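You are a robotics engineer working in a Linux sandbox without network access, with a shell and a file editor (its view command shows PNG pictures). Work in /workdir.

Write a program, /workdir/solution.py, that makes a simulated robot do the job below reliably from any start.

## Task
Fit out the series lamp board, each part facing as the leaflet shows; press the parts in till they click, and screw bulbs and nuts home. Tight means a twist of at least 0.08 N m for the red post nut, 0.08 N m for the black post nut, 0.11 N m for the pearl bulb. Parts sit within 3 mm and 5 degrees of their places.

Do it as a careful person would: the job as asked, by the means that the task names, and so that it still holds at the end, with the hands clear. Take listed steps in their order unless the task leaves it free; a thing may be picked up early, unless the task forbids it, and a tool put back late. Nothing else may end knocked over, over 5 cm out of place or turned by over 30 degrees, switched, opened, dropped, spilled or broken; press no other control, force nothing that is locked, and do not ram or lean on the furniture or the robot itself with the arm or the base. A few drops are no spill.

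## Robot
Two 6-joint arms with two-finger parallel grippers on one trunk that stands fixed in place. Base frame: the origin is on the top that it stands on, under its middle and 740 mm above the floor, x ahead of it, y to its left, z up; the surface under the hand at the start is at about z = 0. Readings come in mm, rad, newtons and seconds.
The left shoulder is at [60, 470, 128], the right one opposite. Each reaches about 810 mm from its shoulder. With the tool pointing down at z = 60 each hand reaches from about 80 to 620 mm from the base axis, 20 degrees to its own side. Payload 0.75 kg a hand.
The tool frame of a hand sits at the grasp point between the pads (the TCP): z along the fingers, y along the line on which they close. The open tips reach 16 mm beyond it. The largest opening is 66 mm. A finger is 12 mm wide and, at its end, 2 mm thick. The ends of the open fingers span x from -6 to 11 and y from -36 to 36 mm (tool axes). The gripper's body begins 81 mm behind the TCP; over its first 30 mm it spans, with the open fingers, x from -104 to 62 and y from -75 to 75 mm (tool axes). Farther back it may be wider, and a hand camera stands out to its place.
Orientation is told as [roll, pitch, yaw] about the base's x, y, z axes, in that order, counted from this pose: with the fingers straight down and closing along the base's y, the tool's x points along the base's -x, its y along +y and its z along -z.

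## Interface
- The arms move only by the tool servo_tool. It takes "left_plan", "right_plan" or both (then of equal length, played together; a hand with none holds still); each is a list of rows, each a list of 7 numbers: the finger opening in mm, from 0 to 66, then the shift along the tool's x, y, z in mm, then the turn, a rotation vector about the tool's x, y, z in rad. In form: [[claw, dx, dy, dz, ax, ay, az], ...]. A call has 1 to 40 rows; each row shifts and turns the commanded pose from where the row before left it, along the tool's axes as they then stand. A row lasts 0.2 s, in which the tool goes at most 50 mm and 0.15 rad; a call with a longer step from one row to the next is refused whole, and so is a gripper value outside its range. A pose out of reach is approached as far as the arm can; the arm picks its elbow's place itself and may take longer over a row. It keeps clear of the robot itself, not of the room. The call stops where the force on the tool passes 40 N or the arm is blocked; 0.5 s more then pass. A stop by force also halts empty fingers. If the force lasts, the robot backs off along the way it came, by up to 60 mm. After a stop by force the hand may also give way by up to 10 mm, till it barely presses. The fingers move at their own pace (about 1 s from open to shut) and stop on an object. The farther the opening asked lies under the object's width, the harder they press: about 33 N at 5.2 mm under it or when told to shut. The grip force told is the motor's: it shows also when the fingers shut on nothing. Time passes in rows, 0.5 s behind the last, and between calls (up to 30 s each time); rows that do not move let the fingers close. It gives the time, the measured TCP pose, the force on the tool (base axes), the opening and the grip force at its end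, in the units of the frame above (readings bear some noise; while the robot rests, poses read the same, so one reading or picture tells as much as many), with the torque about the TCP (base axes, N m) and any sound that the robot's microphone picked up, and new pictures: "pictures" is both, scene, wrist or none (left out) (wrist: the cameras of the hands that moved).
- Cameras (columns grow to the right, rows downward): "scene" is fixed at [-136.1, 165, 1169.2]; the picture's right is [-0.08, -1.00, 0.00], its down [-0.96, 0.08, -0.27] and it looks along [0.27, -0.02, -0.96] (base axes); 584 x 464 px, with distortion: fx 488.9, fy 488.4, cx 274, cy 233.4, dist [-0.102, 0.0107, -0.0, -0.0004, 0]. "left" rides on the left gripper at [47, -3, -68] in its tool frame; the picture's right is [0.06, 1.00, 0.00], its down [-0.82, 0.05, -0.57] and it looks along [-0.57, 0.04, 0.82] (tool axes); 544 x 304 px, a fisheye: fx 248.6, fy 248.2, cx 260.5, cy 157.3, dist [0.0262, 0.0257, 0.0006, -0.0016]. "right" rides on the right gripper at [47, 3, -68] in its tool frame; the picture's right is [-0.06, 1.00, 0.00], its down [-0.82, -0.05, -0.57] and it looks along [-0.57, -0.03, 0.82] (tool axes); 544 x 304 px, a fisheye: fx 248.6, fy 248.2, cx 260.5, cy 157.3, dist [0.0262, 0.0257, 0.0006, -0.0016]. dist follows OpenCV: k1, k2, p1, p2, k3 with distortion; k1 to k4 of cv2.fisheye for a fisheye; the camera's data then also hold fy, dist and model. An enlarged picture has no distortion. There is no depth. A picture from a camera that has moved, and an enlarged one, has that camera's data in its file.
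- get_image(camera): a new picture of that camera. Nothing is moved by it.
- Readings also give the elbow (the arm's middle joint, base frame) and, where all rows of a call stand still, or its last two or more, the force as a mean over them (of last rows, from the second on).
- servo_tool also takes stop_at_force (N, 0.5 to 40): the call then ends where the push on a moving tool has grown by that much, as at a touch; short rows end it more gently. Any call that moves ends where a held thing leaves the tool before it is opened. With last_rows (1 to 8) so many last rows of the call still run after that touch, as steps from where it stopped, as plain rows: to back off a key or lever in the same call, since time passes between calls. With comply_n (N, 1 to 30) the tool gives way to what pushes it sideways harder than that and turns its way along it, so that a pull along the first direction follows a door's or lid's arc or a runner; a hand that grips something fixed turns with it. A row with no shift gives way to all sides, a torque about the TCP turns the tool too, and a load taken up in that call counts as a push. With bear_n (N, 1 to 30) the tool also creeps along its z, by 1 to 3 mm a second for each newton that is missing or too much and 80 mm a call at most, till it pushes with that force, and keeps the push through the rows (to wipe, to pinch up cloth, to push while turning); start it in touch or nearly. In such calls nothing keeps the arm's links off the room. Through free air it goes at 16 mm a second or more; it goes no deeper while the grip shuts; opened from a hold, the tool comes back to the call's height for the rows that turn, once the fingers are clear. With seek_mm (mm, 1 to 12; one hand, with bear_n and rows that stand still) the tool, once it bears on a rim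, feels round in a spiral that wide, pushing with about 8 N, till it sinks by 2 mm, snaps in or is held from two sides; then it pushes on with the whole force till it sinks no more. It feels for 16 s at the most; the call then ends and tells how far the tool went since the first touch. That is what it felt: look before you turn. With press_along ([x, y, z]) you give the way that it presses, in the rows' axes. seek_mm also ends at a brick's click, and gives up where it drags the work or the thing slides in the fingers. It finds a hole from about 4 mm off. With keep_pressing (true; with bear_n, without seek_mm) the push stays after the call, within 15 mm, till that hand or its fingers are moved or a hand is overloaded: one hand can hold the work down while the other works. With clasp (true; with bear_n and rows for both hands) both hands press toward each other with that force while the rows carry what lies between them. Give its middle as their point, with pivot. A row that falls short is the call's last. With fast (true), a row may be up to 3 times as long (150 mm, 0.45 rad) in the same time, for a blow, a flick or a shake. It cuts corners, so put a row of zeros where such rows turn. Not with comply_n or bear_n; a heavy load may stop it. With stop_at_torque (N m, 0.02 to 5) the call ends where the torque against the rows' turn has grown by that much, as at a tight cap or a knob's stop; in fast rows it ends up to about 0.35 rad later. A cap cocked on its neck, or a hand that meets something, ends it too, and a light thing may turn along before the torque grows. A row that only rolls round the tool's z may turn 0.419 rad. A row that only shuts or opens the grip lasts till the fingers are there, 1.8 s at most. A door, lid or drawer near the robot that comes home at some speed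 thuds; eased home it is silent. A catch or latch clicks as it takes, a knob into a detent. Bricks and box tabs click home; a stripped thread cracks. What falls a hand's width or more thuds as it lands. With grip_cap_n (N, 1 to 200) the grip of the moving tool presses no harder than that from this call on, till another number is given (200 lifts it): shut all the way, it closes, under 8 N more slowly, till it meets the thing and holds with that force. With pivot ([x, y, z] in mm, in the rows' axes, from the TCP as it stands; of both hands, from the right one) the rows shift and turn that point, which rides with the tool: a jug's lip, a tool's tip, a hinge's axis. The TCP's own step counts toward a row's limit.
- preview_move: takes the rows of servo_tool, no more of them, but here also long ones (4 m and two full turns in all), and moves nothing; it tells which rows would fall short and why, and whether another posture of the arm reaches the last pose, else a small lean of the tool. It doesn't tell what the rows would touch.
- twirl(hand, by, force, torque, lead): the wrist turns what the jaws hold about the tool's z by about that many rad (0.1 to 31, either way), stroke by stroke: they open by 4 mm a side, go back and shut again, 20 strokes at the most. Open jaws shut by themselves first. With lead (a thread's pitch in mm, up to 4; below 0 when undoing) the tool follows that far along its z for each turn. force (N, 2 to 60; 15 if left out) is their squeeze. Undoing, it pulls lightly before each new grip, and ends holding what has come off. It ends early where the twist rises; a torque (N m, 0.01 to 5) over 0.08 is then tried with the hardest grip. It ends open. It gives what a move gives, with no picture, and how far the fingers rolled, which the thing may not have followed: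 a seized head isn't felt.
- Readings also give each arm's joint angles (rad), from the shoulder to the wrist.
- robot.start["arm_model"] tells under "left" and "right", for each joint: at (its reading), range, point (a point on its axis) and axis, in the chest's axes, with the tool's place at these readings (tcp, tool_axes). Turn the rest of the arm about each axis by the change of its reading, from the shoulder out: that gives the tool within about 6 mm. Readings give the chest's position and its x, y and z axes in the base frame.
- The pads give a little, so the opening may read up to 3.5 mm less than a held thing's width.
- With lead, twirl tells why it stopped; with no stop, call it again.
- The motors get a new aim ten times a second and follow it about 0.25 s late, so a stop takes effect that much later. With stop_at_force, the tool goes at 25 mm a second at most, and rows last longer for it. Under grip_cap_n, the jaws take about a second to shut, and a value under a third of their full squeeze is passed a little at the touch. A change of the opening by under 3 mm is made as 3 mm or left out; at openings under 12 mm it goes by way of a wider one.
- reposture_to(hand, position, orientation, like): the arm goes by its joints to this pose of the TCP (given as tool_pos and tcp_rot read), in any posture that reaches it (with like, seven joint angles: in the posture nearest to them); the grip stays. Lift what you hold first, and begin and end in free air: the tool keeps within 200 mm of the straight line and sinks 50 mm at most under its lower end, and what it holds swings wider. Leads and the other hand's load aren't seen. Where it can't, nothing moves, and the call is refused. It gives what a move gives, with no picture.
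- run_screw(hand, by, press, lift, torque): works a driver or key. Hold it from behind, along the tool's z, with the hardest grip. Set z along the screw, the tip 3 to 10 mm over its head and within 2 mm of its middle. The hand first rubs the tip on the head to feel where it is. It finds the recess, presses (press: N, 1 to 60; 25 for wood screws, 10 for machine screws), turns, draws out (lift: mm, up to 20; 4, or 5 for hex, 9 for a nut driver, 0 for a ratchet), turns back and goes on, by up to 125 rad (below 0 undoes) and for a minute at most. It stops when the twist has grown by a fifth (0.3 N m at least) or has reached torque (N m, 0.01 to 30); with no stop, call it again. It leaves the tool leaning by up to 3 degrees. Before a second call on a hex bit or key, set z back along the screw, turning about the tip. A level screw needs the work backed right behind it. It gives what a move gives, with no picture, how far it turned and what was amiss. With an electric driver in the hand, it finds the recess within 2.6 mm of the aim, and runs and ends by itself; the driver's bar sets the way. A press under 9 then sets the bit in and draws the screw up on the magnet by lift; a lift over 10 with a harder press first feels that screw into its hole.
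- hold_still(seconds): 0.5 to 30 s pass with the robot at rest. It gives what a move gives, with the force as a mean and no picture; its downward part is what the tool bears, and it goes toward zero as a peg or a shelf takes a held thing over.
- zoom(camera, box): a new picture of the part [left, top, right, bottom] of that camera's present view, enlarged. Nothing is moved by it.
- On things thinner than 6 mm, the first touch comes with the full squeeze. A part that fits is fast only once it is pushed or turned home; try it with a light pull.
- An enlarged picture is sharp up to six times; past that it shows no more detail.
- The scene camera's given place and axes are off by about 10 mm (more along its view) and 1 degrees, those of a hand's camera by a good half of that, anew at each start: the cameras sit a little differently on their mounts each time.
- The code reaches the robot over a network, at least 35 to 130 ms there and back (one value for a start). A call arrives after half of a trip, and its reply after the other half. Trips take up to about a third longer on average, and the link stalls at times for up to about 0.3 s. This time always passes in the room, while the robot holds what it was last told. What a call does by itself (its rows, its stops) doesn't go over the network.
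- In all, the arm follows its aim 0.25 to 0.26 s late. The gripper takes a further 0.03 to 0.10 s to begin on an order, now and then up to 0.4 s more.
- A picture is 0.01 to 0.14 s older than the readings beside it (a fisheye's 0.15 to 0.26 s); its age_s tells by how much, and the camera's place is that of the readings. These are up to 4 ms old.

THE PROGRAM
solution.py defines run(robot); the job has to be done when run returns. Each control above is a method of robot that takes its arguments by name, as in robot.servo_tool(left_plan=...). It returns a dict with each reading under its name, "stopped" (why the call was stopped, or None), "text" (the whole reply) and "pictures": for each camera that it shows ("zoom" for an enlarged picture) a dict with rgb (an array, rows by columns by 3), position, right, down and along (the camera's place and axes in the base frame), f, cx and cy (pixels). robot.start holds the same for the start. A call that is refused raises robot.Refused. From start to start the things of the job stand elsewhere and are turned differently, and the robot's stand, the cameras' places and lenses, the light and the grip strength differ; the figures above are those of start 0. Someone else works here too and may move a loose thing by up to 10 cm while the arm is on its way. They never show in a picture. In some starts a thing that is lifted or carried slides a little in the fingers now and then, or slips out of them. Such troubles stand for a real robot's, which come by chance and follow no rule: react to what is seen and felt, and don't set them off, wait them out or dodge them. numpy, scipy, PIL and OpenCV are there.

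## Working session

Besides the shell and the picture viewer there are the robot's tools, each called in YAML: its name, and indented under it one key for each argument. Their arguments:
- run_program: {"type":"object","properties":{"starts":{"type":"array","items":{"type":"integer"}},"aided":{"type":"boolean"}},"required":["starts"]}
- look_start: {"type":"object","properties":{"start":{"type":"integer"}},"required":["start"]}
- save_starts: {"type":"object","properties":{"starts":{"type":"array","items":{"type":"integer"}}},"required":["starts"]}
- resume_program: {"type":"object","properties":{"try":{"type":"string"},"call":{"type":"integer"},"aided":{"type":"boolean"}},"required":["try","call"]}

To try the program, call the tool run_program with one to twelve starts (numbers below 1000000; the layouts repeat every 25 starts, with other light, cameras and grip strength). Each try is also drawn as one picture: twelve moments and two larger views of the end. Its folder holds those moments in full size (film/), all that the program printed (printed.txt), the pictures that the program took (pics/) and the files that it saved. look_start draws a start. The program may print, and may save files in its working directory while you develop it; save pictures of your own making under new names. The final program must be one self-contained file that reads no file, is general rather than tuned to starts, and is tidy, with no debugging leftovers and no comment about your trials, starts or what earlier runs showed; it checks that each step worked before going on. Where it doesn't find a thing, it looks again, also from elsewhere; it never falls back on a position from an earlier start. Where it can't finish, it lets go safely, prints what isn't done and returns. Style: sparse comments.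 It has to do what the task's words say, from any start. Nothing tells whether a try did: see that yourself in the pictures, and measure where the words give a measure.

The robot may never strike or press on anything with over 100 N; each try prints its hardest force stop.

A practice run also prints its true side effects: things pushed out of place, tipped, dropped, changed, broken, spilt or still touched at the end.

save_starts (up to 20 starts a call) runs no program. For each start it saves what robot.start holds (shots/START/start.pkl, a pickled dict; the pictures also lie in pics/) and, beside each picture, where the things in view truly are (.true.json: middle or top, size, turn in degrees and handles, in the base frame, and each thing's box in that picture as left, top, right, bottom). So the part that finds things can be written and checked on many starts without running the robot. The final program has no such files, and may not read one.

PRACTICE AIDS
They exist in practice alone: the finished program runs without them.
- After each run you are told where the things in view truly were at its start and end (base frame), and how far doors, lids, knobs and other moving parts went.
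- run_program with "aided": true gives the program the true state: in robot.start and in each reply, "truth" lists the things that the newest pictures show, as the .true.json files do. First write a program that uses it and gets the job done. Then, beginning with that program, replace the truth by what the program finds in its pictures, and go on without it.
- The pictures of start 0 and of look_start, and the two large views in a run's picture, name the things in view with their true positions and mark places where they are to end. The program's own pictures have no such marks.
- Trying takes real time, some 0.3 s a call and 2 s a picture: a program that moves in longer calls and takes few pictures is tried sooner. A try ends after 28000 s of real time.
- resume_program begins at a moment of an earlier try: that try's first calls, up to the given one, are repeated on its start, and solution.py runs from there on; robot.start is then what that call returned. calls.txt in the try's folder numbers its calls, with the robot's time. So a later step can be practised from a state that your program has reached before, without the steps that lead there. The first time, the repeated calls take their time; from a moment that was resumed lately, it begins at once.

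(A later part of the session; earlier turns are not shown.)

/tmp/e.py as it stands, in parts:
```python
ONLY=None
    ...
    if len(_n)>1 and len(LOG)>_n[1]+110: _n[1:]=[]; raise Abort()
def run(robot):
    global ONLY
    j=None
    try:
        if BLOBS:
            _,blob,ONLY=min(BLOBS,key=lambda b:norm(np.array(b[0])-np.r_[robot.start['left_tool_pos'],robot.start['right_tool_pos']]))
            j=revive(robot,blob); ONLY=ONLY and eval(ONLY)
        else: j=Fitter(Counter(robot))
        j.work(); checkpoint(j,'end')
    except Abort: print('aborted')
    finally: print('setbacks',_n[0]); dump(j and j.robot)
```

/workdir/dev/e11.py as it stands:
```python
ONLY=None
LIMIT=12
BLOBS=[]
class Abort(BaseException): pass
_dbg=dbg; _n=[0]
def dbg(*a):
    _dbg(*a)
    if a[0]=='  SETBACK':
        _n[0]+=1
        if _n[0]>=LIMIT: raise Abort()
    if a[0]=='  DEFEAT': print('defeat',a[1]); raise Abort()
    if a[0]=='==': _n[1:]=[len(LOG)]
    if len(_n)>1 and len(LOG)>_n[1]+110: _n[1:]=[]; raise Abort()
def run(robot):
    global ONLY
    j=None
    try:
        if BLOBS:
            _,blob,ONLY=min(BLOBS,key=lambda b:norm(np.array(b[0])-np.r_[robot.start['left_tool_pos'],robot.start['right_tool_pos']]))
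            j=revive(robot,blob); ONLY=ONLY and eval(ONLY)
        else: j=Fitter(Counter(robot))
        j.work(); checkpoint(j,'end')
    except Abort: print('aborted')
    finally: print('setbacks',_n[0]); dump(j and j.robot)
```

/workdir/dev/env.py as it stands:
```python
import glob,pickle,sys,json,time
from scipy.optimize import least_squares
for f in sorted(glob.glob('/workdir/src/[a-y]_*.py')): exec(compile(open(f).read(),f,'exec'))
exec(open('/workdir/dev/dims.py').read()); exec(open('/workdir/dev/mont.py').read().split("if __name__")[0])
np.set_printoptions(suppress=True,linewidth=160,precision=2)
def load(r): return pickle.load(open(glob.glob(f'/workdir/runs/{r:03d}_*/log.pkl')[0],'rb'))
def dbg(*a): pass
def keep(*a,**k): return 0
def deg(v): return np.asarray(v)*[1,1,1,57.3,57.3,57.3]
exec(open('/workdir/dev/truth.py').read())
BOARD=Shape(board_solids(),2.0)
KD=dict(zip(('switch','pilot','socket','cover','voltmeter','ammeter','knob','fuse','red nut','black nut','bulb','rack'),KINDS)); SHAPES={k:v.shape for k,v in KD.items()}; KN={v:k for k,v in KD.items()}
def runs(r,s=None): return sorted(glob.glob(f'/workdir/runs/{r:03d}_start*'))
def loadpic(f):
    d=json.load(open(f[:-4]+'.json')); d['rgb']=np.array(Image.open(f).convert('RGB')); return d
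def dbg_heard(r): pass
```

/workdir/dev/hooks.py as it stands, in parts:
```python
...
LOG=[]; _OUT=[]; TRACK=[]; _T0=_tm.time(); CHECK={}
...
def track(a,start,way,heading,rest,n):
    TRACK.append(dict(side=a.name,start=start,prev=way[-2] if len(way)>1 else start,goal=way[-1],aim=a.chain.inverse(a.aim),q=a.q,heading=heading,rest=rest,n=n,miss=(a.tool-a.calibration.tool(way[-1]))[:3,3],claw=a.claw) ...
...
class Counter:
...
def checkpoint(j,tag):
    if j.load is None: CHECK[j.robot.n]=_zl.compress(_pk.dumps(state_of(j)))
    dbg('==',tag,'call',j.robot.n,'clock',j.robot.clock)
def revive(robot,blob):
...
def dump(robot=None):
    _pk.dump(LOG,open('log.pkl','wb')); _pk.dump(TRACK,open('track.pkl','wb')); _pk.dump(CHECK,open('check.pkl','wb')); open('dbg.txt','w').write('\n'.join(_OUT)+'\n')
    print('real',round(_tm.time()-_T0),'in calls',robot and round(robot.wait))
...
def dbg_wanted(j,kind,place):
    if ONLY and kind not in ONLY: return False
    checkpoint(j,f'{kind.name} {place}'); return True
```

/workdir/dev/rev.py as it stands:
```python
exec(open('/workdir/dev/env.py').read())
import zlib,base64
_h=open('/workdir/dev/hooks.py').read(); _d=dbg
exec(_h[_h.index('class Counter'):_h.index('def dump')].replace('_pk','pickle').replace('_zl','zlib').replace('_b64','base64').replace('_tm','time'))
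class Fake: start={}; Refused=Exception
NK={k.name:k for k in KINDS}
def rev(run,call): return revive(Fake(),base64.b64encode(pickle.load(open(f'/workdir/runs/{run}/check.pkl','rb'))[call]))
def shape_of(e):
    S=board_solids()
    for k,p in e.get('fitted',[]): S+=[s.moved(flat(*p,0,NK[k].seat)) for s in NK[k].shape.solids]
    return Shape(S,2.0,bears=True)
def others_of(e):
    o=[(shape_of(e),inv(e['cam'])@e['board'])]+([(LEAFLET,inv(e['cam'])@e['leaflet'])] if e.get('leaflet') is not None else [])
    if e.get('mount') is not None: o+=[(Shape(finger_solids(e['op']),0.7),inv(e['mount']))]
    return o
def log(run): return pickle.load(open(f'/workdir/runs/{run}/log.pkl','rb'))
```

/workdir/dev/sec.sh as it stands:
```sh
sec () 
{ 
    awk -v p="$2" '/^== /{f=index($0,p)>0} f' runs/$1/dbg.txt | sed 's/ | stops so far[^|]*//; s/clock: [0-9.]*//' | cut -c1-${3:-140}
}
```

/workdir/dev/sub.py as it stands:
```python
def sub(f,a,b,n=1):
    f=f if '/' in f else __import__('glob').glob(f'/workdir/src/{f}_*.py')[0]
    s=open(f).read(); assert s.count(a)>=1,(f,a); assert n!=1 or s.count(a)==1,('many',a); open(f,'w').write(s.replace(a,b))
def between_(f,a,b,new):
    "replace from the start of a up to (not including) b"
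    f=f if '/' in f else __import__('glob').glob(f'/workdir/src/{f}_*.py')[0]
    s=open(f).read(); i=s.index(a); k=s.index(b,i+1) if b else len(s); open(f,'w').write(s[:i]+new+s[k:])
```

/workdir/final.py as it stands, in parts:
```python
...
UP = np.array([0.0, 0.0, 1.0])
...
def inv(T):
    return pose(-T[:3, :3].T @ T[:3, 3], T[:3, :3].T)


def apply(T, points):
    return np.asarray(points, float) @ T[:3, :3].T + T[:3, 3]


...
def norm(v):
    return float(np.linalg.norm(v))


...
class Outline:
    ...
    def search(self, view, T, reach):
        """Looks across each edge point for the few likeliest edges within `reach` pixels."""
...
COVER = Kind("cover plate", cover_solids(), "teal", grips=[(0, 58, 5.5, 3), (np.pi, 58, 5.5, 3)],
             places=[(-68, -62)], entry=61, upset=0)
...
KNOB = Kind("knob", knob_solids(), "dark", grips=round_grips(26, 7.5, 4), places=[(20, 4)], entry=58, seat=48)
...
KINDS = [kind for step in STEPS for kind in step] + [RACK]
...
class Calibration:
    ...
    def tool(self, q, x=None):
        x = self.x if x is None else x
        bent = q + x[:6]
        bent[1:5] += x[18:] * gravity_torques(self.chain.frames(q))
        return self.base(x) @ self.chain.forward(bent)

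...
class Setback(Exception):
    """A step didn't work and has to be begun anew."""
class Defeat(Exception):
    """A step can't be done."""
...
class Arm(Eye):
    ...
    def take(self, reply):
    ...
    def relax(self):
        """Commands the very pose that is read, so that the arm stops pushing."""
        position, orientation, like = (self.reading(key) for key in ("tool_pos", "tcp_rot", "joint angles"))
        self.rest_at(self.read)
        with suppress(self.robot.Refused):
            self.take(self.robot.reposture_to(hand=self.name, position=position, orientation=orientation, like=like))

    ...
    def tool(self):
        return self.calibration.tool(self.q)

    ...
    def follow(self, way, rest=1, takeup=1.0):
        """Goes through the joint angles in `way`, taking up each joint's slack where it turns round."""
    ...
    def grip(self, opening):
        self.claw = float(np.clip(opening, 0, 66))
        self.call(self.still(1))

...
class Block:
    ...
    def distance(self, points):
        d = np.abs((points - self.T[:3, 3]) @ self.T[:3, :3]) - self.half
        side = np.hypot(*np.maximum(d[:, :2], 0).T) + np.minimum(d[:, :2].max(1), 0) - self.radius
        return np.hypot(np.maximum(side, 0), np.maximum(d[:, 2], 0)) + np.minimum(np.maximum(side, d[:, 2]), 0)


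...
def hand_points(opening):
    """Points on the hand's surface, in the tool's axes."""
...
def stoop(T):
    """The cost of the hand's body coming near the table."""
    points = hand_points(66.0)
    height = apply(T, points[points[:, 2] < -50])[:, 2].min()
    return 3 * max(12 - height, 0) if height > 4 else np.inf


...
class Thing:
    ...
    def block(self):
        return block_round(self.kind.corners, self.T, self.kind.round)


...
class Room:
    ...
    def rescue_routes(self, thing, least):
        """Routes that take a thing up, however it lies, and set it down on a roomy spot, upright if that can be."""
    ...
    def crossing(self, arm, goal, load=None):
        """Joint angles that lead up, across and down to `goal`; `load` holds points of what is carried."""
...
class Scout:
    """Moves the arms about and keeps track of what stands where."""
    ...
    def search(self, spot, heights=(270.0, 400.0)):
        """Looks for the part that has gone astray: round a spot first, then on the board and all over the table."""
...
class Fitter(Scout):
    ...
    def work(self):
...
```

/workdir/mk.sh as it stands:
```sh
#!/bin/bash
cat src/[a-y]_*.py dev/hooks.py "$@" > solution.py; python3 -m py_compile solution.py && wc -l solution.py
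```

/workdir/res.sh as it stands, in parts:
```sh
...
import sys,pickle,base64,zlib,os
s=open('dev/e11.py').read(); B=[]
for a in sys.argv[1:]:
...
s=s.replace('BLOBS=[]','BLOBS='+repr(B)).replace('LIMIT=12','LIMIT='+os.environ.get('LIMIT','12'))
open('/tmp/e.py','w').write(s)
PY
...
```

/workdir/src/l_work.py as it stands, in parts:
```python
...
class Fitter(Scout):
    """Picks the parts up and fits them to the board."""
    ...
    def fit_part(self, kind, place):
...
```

View /workdir/pics/m.png

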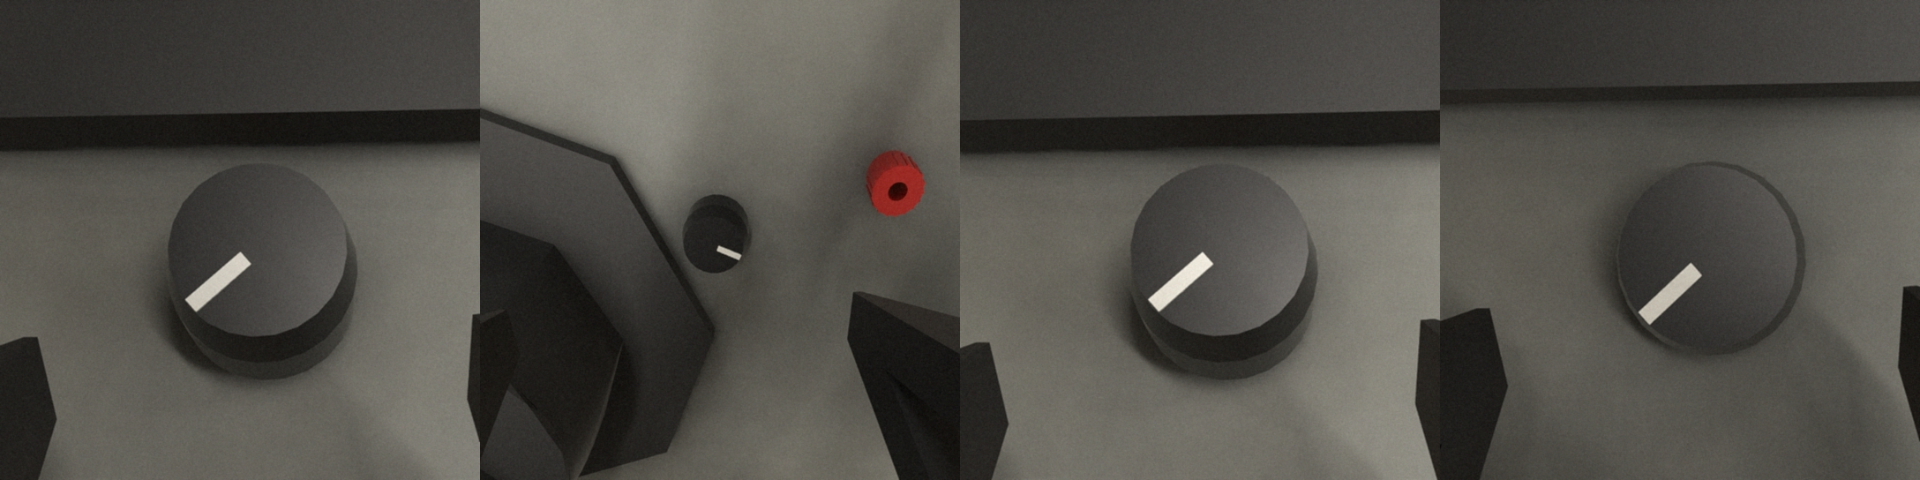

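```bash
cd /workdir && cat > /tmp/t.py <<'E'
exec(open('/workdir/dev/rev.py').read())
j=rev('036_start69',457); room=j.room; arm=j.arms[1]
th=[t for t in room.things if t.kind is KNOB][0]
print([(t.kind.name,t.T[:2,3].round()) for t in room.things])
rs=room.rescue_routes(th,-1.5)
for r in rs[:6]:
    T=th.T@r.grasp.T; P=apply(T,hand_points(r.grasp.opening)); H=hand_points(r.grasp.opening)
    b=P[H[:,2]<-50]; k=b[:,2].argmin()
    print(round(r.grasp.lean,2),'tcp',T[:3,3].round(),'lowest body',b[k].round(1),H[H[:,2]<-50][k],'stoop',stoop(T))
    for t in room.things:
        if t is not th and norm(t.T[:2,3]-T[:2,3])<200: print('    ',t.kind.name,'in tool',apply(inv(T),apply(t.T,UP*t.kind.size[2])).round(),'gap',round(t.block().distance(P).min(),1))
TR=pickle.load(open('/workdir/runs/036_start69/track.pkl','rb')); print(len(TR))
E
python3 /tmp/t.py; grep -n "passed its limit" runs/035_start51/dbg.txt | cut -c1-220; grep -n "lean 0.[5-9]\|lean -0.[5-9]" runs/0[23]*/dbg.txt | cut -c1-170 | head -30
```

```text
[('bulb', array([ 223., -556.])), ('knob', array([ 145., -379.])), ('red nut', array([ 199., -338.])), ('fuse carrier', array([168.,  23.])), ('black nut', array([ 306., -290.])), ('rack', array([ 393., -389.])), ('fuse carrier', array([473., -19.])), ('bulb', array([ 407., -550.])), ('bulb', array([ 308., -347.]))]
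0.7 tcp [ 151. -372.   16.] lowest body [ 225.1 -260.9   11.4] [-104.   20.  -81.] stoop 1.6625562023777452
     bulb in tool [ 105. -178.   12.] gap 135.7
     red nut in tool [-43. -12. -38.] gap 22.7
     black nut in tool [-125.  -60. -107.] gap 37.3
     bulb in tool [ -57.  -99. -124.] gap 21.3
0.6 tcp [ 151. -372.   17.] lowest body [ 224.5 -261.6   25.3] [-104.   20.  -81.] stoop 0
     bulb in tool [ 104. -178.    2.] gap 130.9
     red nut in tool [-47. -12. -33.] gap 26.8
     black nut in tool [-136.  -60.  -94.] gap 44.4
     bulb in tool [ -70.  -99. -118.] gap 32.3
0.6 tcp [ 153. -370.   17.] lowest body [ 226.5 -259.4   25.3] [-104.   20.  -81.] stoop 0
     bulb in tool [ 107. -178.    3.] gap 132.9
     red nut in tool [-45. -12. -32.] gap 25.0
     black nut in tool [-134.  -60.  -93.] gap 42.6
     bulb in tool [ -68.  -99. -116.] gap 30.3
0.7 tcp [ 153. -370.   16.] lowest body [ 227.2 -258.7   11.4] [-104.   20.  -81.] stoop 1.6625562023777452
     bulb in tool [ 107. -178.   14.] gap 137.7
     red nut in tool [-40. -12. -36.] gap 20.8
     black nut in tool [-123.  -60. -105.] gap 36.5
     bulb in tool [ -55.  -99. -122.] gap 19.3
0.6 tcp [ 151. -372.   17.] lowest body [ 224.5 -261.6   25.3] [-104.   20.  -81.] stoop 0
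     bulb in tool [ 104. -178.    2.] gap 131.9
     red nut in tool [-47. -12. -33.] gap 24.9
     black nut in tool [-136.  -60.  -94.] gap 44.4
     bulb in tool [ -70.  -99. -118.] gap 32.3
0.5 tcp [ 150. -373.   18.] lowest body [ 222.9 -263.4   38.9] [-104.   20.  -81.] stoop 0
     bulb in tool [ 103. -178.   -9.] gap 125.8
     red nut in tool [-51. -12. -28.] gap 31.2
     black nut in tool [-146.  -60.  -80.] gap 50.0
     bulb in tool [ -83.  -99. -110.] gap 43.8
424
325:      bear 8 [-6.1, -7.4, -3.7] clock: 1213.0 | the right tool went since the first touch: [-1.5, 0.2, -1.0] | stops so far: 1, the hardest at 40 N | stopped in row 8 (right hand): the force on the tool passed its li
354:      bear 8 [10.1, 10.1, 4.4] clock: 1259.3 | the right tool went since the first touch: [-0.8, 0.2, -1.4] | stops so far: 2, the hardest at 40 N | stopped in row 8 (right hand): the force on the tool passed its lim
runs/028_start7/dbg.txt:8:  route right rescue [ 110.99 -200.02] 247.05 lean 0.70 w 26 d 4 at [ 360.43 -442.56] -75.10 end tilt 90.00 0.87
runs/028_start7/dbg.txt:25:  route right rescue [ 100.   -198.76] 60.96 lean -0.80 w 26 d 4 at [ 112.28 -198.87] -88.60 end tilt 7.92 0.63
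runs/029_start7/dbg.txt:32:  route left rescue [458.   278.85] 82.78 lean 0.70 w 40 d 4.00 at [541.42 216.15] 83.77 end tilt 9.55 0.91
runs/029_start7/dbg.txt:108:  route right rescue [  60. -120.] 48.88 lean -0.90 w 40 d 4.00 at [ 60.51 123.1 ] -29.47 end tilt 0.00 0.67
runs/029_start7/dbg.txt:153:  route right rescue [159.22 -81.35] 86.56 lean 0.70 w 36 d 4.00 at [160.03 -84.45] -47.04 end tilt 6.24 0.91
runs/031_start6/dbg.txt:450:  route right rescue [  20. -220.] 60.47 lean 0.50 w 16.80 d 5 at [ 170.62 -401.67] 85.44 end tilt 0.00 0.50
runs/032_start19/dbg.txt:266:  route right rescue [ 140. -240.] 52.76 lean 0.60 w 26 d 4 at [ 134.56 -398.31] -95.25 end tilt 0.00 0.60
runs/032_start25/dbg.txt:326:  route left rescue [180. 220.] 73.13 lean 0.50 w 14 d 4.00 at [ 90.28 330.7 ] 134.98 end tilt 0.00 0.50
runs/032_start28/dbg.txt:177:  route left rescue [327.99 340.  ] 256.59 lean 0.70 w 40 d 4.00 at [341.26 378.86] -88.36 end tilt 90.00 0.87
runs/032_start28/dbg.txt:194:  route left rescue [347.99 340.  ] 255.73 lean 0.70 w 40 d 4.00 at [369.32 340.53] -179.03 end tilt 90.00 0.87
runs/032_start28/dbg.txt:210:  route left rescue [367.99 340.  ] 255.67 lean 0.70 w 40 d 4.00 at [386.2  337.24] 177.22 end tilt 90.00 0.87
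runs/032_start28/dbg.txt:226:  route left rescue [387.99 340.  ] 256.37 lean 0.70 w 44 d 4.00 at [408.82 338.46] -2.05 end tilt 90.00 0.87
runs/032_start28/dbg.txt:242:  route left rescue [407.99 340.  ] 256.83 lean 0.70 w 44 d 4.00 at [430.74 341.54] 92.59 end tilt 90.00 0.87
runs/032_start28/dbg.txt:259:  route left rescue [447.99 360.  ] 257.01 lean 0.70 w 44 d 4.00 at [453.4  340.84] 92.05 end tilt 90.00 0.87
runs/032_start28/dbg.txt:275:  route left rescue [470.41 366.01] 257.26 lean -0.80 w 44 d 4.00 at [489.29 358.76] 89.12 end tilt 90.00 0.77
runs/032_start28/dbg.txt:292:  route left rescue [407.99 340.  ] 256.19 lean 0.70 w 44 d 4.00 at [435.2  344.75] -58.62 end tilt 90.00 0.87
runs/032_start28/dbg.txt:307:  route left rescue [447.99 360.  ] 256.99 lean 0.70 w 44 d 4.00 at [449.25 338.83] -90.22 end tilt 90.00 0.87
runs/032_start28/dbg.txt:318:  route left rescue [470.41 366.01] 258.30 lean -0.80 w 40 d 4.00 at [455.98 369.8 ] 74.87 end tilt 90.00 0.77
runs/032_start28/dbg.txt:334:  route left rescue [407.99 340.  ] 256.16 lean 0.70 w 40 d 4.00 at [435.4  345.48] 29.28 end tilt 90.00 0.87
runs/032_start28/dbg.txt:351:  route left rescue [447.99 360.  ] 256.96 lean 0.70 w 40 d 4.00 at [448.7  340.41] -179.42 end tilt 90.00 0.87
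runs/032_start28/dbg.txt:368:  route left rescue [470.41 366.01] 257.18 lean -0.80 w 40 d 4.00 at [490.12 360.82] -179.37 end tilt 90.00 0.77
runs/032_start28/dbg.txt:384:  route left rescue [407.99 340.  ] 256.15 lean 0.70 w 40 d 4.00 at [433.75 344.87] 29.11 end tilt 90.00 0.87
runs/032_start28/dbg.txt:400:  route left rescue [447.99 360.  ] 256.98 lean 0.70 w 40 d 4.00 at [453.02 339.19] 0.35 end tilt 90.00 0.87
runs/032_start28/dbg.txt:417:  route left rescue [470.41 366.01] 257.15 lean -0.80 w 40 d 4.00 at [489.51 361.42] 1.48 end tilt 90.00 0.77
runs/032_start28/dbg.txt:432:  route left rescue [407.99 340.  ] 256.16 lean 0.70 w 40 d 4.00 at [434.34 344.88] -150.78 end tilt 90.00 0.87
runs/032_start28/dbg.txt:448:  route left rescue [427.99 340.  ] 256.84 lean 0.70 w 40 d 4.00 at [448.01 338.14] -1.84 end tilt 90.00 0.87
runs/033_start39/dbg.txt:560:  route right rescue [140.  60.] 33.44 lean -0.60 w 44 d 14 at [109.56  88.22] 56.71 end tilt 0.00 0.77
runs/033_start9/dbg.txt:445:  route right rescue [ 160. -220.] 60.81 lean -0.60 w 44 d 14 at [ 242.89 -237.81] 59.58 end tilt 0.00 0.81
runs/035_start40/dbg.txt:352:  route left rescue [472.55 153.05] 593.91 lean -0.50 w 28.70 d 4.00 at [457.37  76.17] -118.99 end tilt 90.00 0.50
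runs/035_start40/dbg.txt:371:  route left rescue [461.17 162.02] 93.42 lean 0.50 w 36 d 4.00 at [473.5  159.72] -117.39 end tilt 9.37 0.91
```

```bash
cd /workdir && cp -r src src_bak11 && python3 - <<'E'
exec(open('dev/sub.py').read())
sub('h',"    return 3 * max(12 - height, 0) if height > 4 else np.inf","    return 3 * max(12 - height, 0) + 0.8 * max(35 - height, 0) if height > 4 else np.inf")
E
grep -n "35 - height" src/*.py; sed -n 175,200p runs/036_start75/calls.txt | tr '\n' ';'; . dev/sec.sh; sec 036_start75 "cover plate" 200 | head -24; python3 dev/drop.py | tail -5
```

```text
src/h_room.py:58:    return 3 * max(12 - height, 0) + 0.8 * max(35 - height, 0) if height > 4 else np.inf
175 324.6 s reposture_to;176 325.6 s servo_tool;177 327.1 s servo_tool;178 333.8 s servo_tool;179 333.9 s zoom;180 336.9 s servo_tool;181 337.0 s zoom;182 338.3 s servo_tool;183 339.8 s servo_tool;184 347.7 s servo_tool;185 348.6 s reposture_to;186 348.7 s get_image;187 351.1 s servo_tool;188 351.2 s zoom;189 355.1 s servo_tool;190 355.2 s zoom;191 360.3 s servo_tool;192 360.4 s zoom;193 367.8 s servo_tool;194 367.9 s zoom;195 375.8 s servo_tool;196 375.9 s zoom;197 376.2 s zoom;198 376.4 s zoom;199 376.7 s zoom;200 377.0 s zoom;== cover plate (-68, -62) call 177 clock 327.10
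  route left fit [228.16  19.5 ] 7.45 lean 0 w 58 d 3 at [478.25 466.47] -103.66 end tilt 0.00 0.00
    part 50 0.73 0.73 [ 0.26 -2.22 -1.43 -0.27 -0.09  0.08]
    near 52 0.54 [-0.37  0.07 -0.04 -0.03 -0.01 -0.  ]
      settled 0 [-0.62  0.64  0.05]
    grip 56.80 58 32.30
      HALT  | stopped in row 34 (left hand): the held thing left the tool; the commanded pose is now the measured one
  SETBACK stopped in row 34 (left hand): the held thing left the tool; the commanded pose is now the measured one 
  LOST at [362.13 115.69  96.12] 185
        look 53
    hints left [(0.52, [380.0, 130.0, 67.0])]
    hints left [(0.34, [380.0, 128.0, 59.0])]
    hints left [(0.59, [381.0, 130.0, 67.0])]
    hints left [(0.54, [380.0, 130.0, 67.0])]
    seen cover plate 1.00 [379.43 128.22  63.13] -35.10 tilt 31.51
  SETBACK there is no way to bring it to its place 
    hints scene []
    hints scene []
    hints scene []
    hints scene []
    hints scene []
    hints scene []
    hints scene [(0.58, [383.0, 130.0, 60.0])]
    hints scene []
fuse carrier 14 none 0 asitlay 6 maxt 1 
red nut 14 none 0 asitlay 1 maxt 3 
black nut 14 none 0 asitlay 2 maxt 3 
bulb 14 none 0 asitlay 1 maxt 3 
bulb 14 none 0 asitlay 0 maxt 3 
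```

```bash
cd /workdir && python3 - <<'PY'
import pickle,base64
b=pickle.load(open('runs/036_start75/check.pkl','rb'))[177]
s=open('dev/e11.py').read()
s=s[:s.index('def run(robot)')]+'''
BLOB=%r
def run(robot):
    global ONLY
    j=None
    try:
        j=revive(robot,BLOB); ONLY=[COVER]
        for a in j.arms: a.take(robot.start); a.aim=None
        j.working=j.arms[0]; j.room.things=[t for t in j.room.things if t.kind is not COVER]
        j.sought=COVER; j.search(np.array([362.,115.,96.]))
        j.work(); checkpoint(j,'end')
    except Abort: print('aborted')
    finally: print('setbacks',_n[0]); dump(j and j.robot)
'''%base64.b64encode(b).decode()
open('/tmp/e.py','w').write(s)
PY
./mk.sh /tmp/e.py
```

```text
2561 solution.py
```

resume_program:
  try: "036_start75"
  call: 185

```text
start 75: the program ran to its end; ended at 443 s after 61 calls; force stops 0; side effects: none; picture: runs/039_start75/film.png
truly, at the start (base frame, mm): series lamp board middle [276.0, 49.0, 38.0], turned -2.0 degrees; switch module middle [308.0, 330.0, 14.0], turned -95.0 degrees; switch module middle [22.0, 316.0, 14.0], turned 147.0 degrees; switch module middle [44.0, 167.0, 14.0], turned 16.0 degrees; pilot lamp module middle [303.0, 230.0, 13.0], turned 47.0 degrees; three-pin module middle [307.0, 432.0, 12.0], turned -89.0 degrees; cover plate middle [458.0, 435.0, 5.0], turned -104.0 degrees; round voltmeter middle [475.0, -248.0, 13.0], turned -60.0 degrees; square ammeter middle [202.0, -280.0, 13.0], turned -36.0 degrees; fuse carrier middle [99.0, 347.0, 15.0], turned 135.0 degrees; fuse carrier middle [202.0, 397.0, 15.0], turned 58.0 degrees; pointer knob middle [206.0, -181.0, 9.0], turned 6.0 degrees; red post nut middle [352.0, -120.0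, 9.0], turned 134.0 degrees; black post nut middle [271.0, -342.0, 9.0], turned 145.0 degrees; pearl bulb middle [513.0, -329.0, 38.0], turned -24.0 degrees; pearl bulb middle [303.0, -204.0, 38.0], turned 133.0 degrees
truly, at the end (base frame, mm): series lamp board middle [276.0, 49.0, 38.0], turned -2.0 degrees; switch module middle [167.0, -10.0, 51.0], turned -2.0 degrees; switch module middle [195.0, -11.0, 51.0], turned -2.0 degrees; switch module middle [139.0, -9.0, 51.0], turned -2.0 degrees; pilot lamp module middle [223.0, -12.0, 50.0], turned -2.0 degrees; three-pin module middle [262.0, -13.0, 49.0], turned -2.0 degrees; cover plate middle [206.0, -11.0, 53.0], turned -2.0 degrees; round voltmeter middle [475.0, -248.0, 13.0], turned -60.0 degrees; square ammeter middle [202.0, -280.0, 13.0], turned -36.0 degrees; fuse carrier middle [99.0, 347.0, 15.0], turned 135.0 degrees; fuse carrier middle [202.0, 397.0, 15.0], turned 58.0 degrees; pointer knob middle [206.0, -181.0, 9.0], turned 6.0 degrees; red post nut middle [352.0, -120.0, 9.0], turned 134.0 degrees; black post nut middle [271.0, -342.0, 9.0], turned 145.0 degrees; pearl bulb middle [513.0, -329.0, 38.0], turned -24.0 degrees; pearl bulb middle [303.0, -204.0, 38.0], turned 133.0 degrees
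setbacks 1
real 127 in calls 103
```

```bash
cd /workdir && cut -c1-170 runs/039_start75/dbg.txt | grep -v "lower\|settled" | head -50
```

```text
    hints left []
    hints left []
    hints left []
    hints scene []
    hints scene []
    hints scene []
    hints scene []
    hints scene []
    hints scene []
    hints scene []
    seen cover plate 0.83 [474.27 467.3    0.  ] -103.84 tilt 0.00
  lacking [] 107
== survey call 193 clock 361.90
== cover plate (-68, -62) call 193 clock 361.90
  route left fit [228.16  19.5 ] 7.46 lean 0 w 58 d 3 at [474.27 467.3 ] -103.84 end tilt 0.00 0.00
    part 11 0.73 0.73 [ 0.41 -1.98 -1.96 -0.26 -0.07  0.07]
    near 13 0.53 [-0.26 -0.36 -0.18 -0.06 -0.02  0.  ]
    grip 57.00 58 33.30
      HALT clock: 381.9 | stopped in row 9 (left hand): the held thing left the tool; the commanded pose is now the measured one
  SETBACK stopped in row 9 (left hand): the held thing left the tool; the commanded pose is now the measured one 
  LOST at [475.09 438.79  97.42] 202
        look 14
    seen cover plate 0.77 [477.57 459.03   0.  ] -104.20 tilt 0.00
  route left fit [228.16  19.5 ] 7.42 lean 0 w 58 d 3 at [477.57 459.03] -104.20 end tilt 0.00 0.00
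    part 16 0.74 0.74 [ 0.31 -0.4  -1.82 -0.22 -0.07  0.01]
    near 18 0.52 [ 0.68 -0.05 -0.12 -0.12 -0.14 -0.15]
    grip 57.00 58 32.80
    held 19 0.53 0.53 [ 0.09  0.31  0.13 -0.11 -0.37 -0.03]
    board 20 0.66 780 [-0.91 -0.49  1.   -0.26 -0.11  0.04]
    offered [-0.72 -0.02 66.05 -0.12  0.2  -0.2 ]
      at [ 0.84 -1.02 58.42 -0.36 -0.21  0.02]
      bear 8 [0.7, -4.4, 4.1] clock: 430.3
      at [-0.16  0.88 50.62  0.37  0.14  0.1 ]
      at [-0.16  0.88 50.62  0.37  0.14  0.1 ]
      HEARD snap 432.50
      bear 24 [0.3, 5.5, 26.4] clock: 432.5 | heard: snap
      at [ 0.02  0.5  47.28 -0.26 -0.07  0.05]
== end call 238 clock 443.20
```

```bash
cd /workdir && cat > dev/e12.py <<'E'
# stress test: parts are let fall at random points of their carries
ONLY=None
class Abort(BaseException): pass
_dbg=dbg; _n=[0]; _cur=[None,False]
def dbg(*a):
    _dbg(*a)
    if a[0]=='  SETBACK': _n[0]+=1
    if a[0]=='  DEFEAT': print('defeat',_cur[0],a[1])
    if a[0]=='==': _n[1:]=[len(LOG)]; _cur[:]=[a[1],_rng.random()<0.42]
    if len(_n)>1 and len(LOG)>_n[1]+100: _n[1:]=[]; raise Defeat('too many pictures')
    if len(LOG)>800: raise Abort()
_cross=Scout.cross
def _cross2(j,arm,goal,rest):
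    load=j.load
    if not(load and load.arm is arm and _cur[1] and load.route.purpose=='fit'): return _cross(j,arm,goal,rest)
    _cur[1]=False
    way=j.room.crossing(arm,goal,load.points)
    P=np.array([apply(inv(j.room.board),apply(arm.calibration.tool(q)@load.H,load.kind.middle)) for q in way])
    over=(np.abs(P[:,:2])<(185,105)).all(1); ok=np.arange(len(way)); ok=(ok>1)&(ok<len(way)-3)
    pool=np.flatnonzero(ok&over if _rng.random()<0.55 else ok&~over)
    if not len(pool): return _cross(j,arm,goal,rest)
    k=int(_rng.choice(pool))
    arm.follow(way[:k],0); arm.claw=min(66.0,load.width+8)
    dbg('  FORCED',load.kind.name,P[k].round(),'call',j.robot.n)
    try: arm.follow(way[k:k+2],2)
    finally: arm.grip(0)
    arm.relax()
    raise Setback('forced drop')
Scout.cross=_cross2
def _fit_all(j):
    for kind in KINDS:
        for place in kind.places:
            if dbg_wanted(j,kind,place): j.fit_part(kind,place)
            if (kind,place) not in j.room.fitted: _n.append(0); _fails.append(kind.name)
            if len(_fails)>=2: raise Abort()
Fitter.fit_all=_fit_all; _fails=[]
def run(robot):
    global _rng
    _rng=np.random.default_rng(int(abs(sum(robot.start['left_tool_pos'])*10))+SEED); j=None
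    try:
        j=Fitter(Counter(robot)); j.work(); checkpoint(j,'end')
    except Abort: print('aborted')
    finally: print('setbacks',_n[0],'fails',_fails); dump(j and j.robot)
SEED=0
E
./mk.sh dev/e12.py; grep -n "dbg_wanted\|DEFEAT\|SETBACK\|LOST" src/*.py; sed -n '/def fit_part/,/def work/p' src/l_work.py; cat dev/sum.sh
```

```text
2579 solution.py
src/l_work.py:456:            dbg("  LOST at", load.T[:3, 3], self.robot.n)
src/l_work.py:476:                dbg("  SETBACK", setback, dbg_trace(setback))
src/l_work.py:488:            dbg("  DEFEAT", defeat)
src/l_work.py:496:            if (kind, place) not in self.room.fitted and dbg_wanted(self, kind, place):
    def fit_part(self, kind, place):
        self.sought, self.hints, self.mistaken, self.room.shunned = kind, [], [], []
        self.undone.pop((kind, place), None)
        try:
            if kind is COVER and any(other in STEPS[0] for other, _ in self.undone):
                raise Defeat("a module is missing under it")
            if not self.persist(lambda: self.advance(kind, place), lambda: (kind, place) in self.room.fitted, 40):
                raise Defeat("it fails again and again")
        except Defeat as defeat:
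            dbg("  DEFEAT", defeat)
            self.undone[kind, place] = str(defeat)
        self.persist(self.put_aside, lambda: not self.load or self.load.lost, 3)
        self.load = None

    def fit_all(self):
        """Fits the parts in the leaflet's order; those that fail get a second turn at the end."""
        for kind, place in 2 * [(kind, place) for kind in KINDS for place in kind.places]:
            if (kind, place) not in self.room.fitted and dbg_wanted(self, kind, place):
                self.fit_part(kind, place)

    def work(self):
#!/bin/bash
# dev/sum.sh RUNNO : one-screen digest of each try
for d in /workdir/runs/$1_start*; do echo "## $(basename $d) $(tail -1 $d/dbg.txt | cut -c1-50)"
awk '/^==/{p=$0; sub(/clock.*/,"",p); y=""} /^  route/{if(y==""){for(i=1;i<=NF;i++) if($i=="end") y=$(i-1)}} /ENGAGED/{if(p~/nut/) g=g sprintf(" %.0f",($2-y+720)%360)} /SETBACK|POPPED|DEFEAT|HALT|REGRIP|LOST|anew|crossing|refused|thud|crack/{print substr(p,4) ":" substr($0,1,110)} /snug/{s=s " " $2} /^==/{if(s!="")t=t " |" s; s=""} END{gsub(/0\./,".",t); print "snug" t; print "nut turn" g}' $d/dbg.txt | tr -s ' ' | uniq -c | cut -c6-; done
```

```bash
cd /workdir && sed -i 's/_n.append(0); _fails/_fails/' dev/e12.py && ./mk.sh dev/e12.py
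```

```text
2579 solution.py
```

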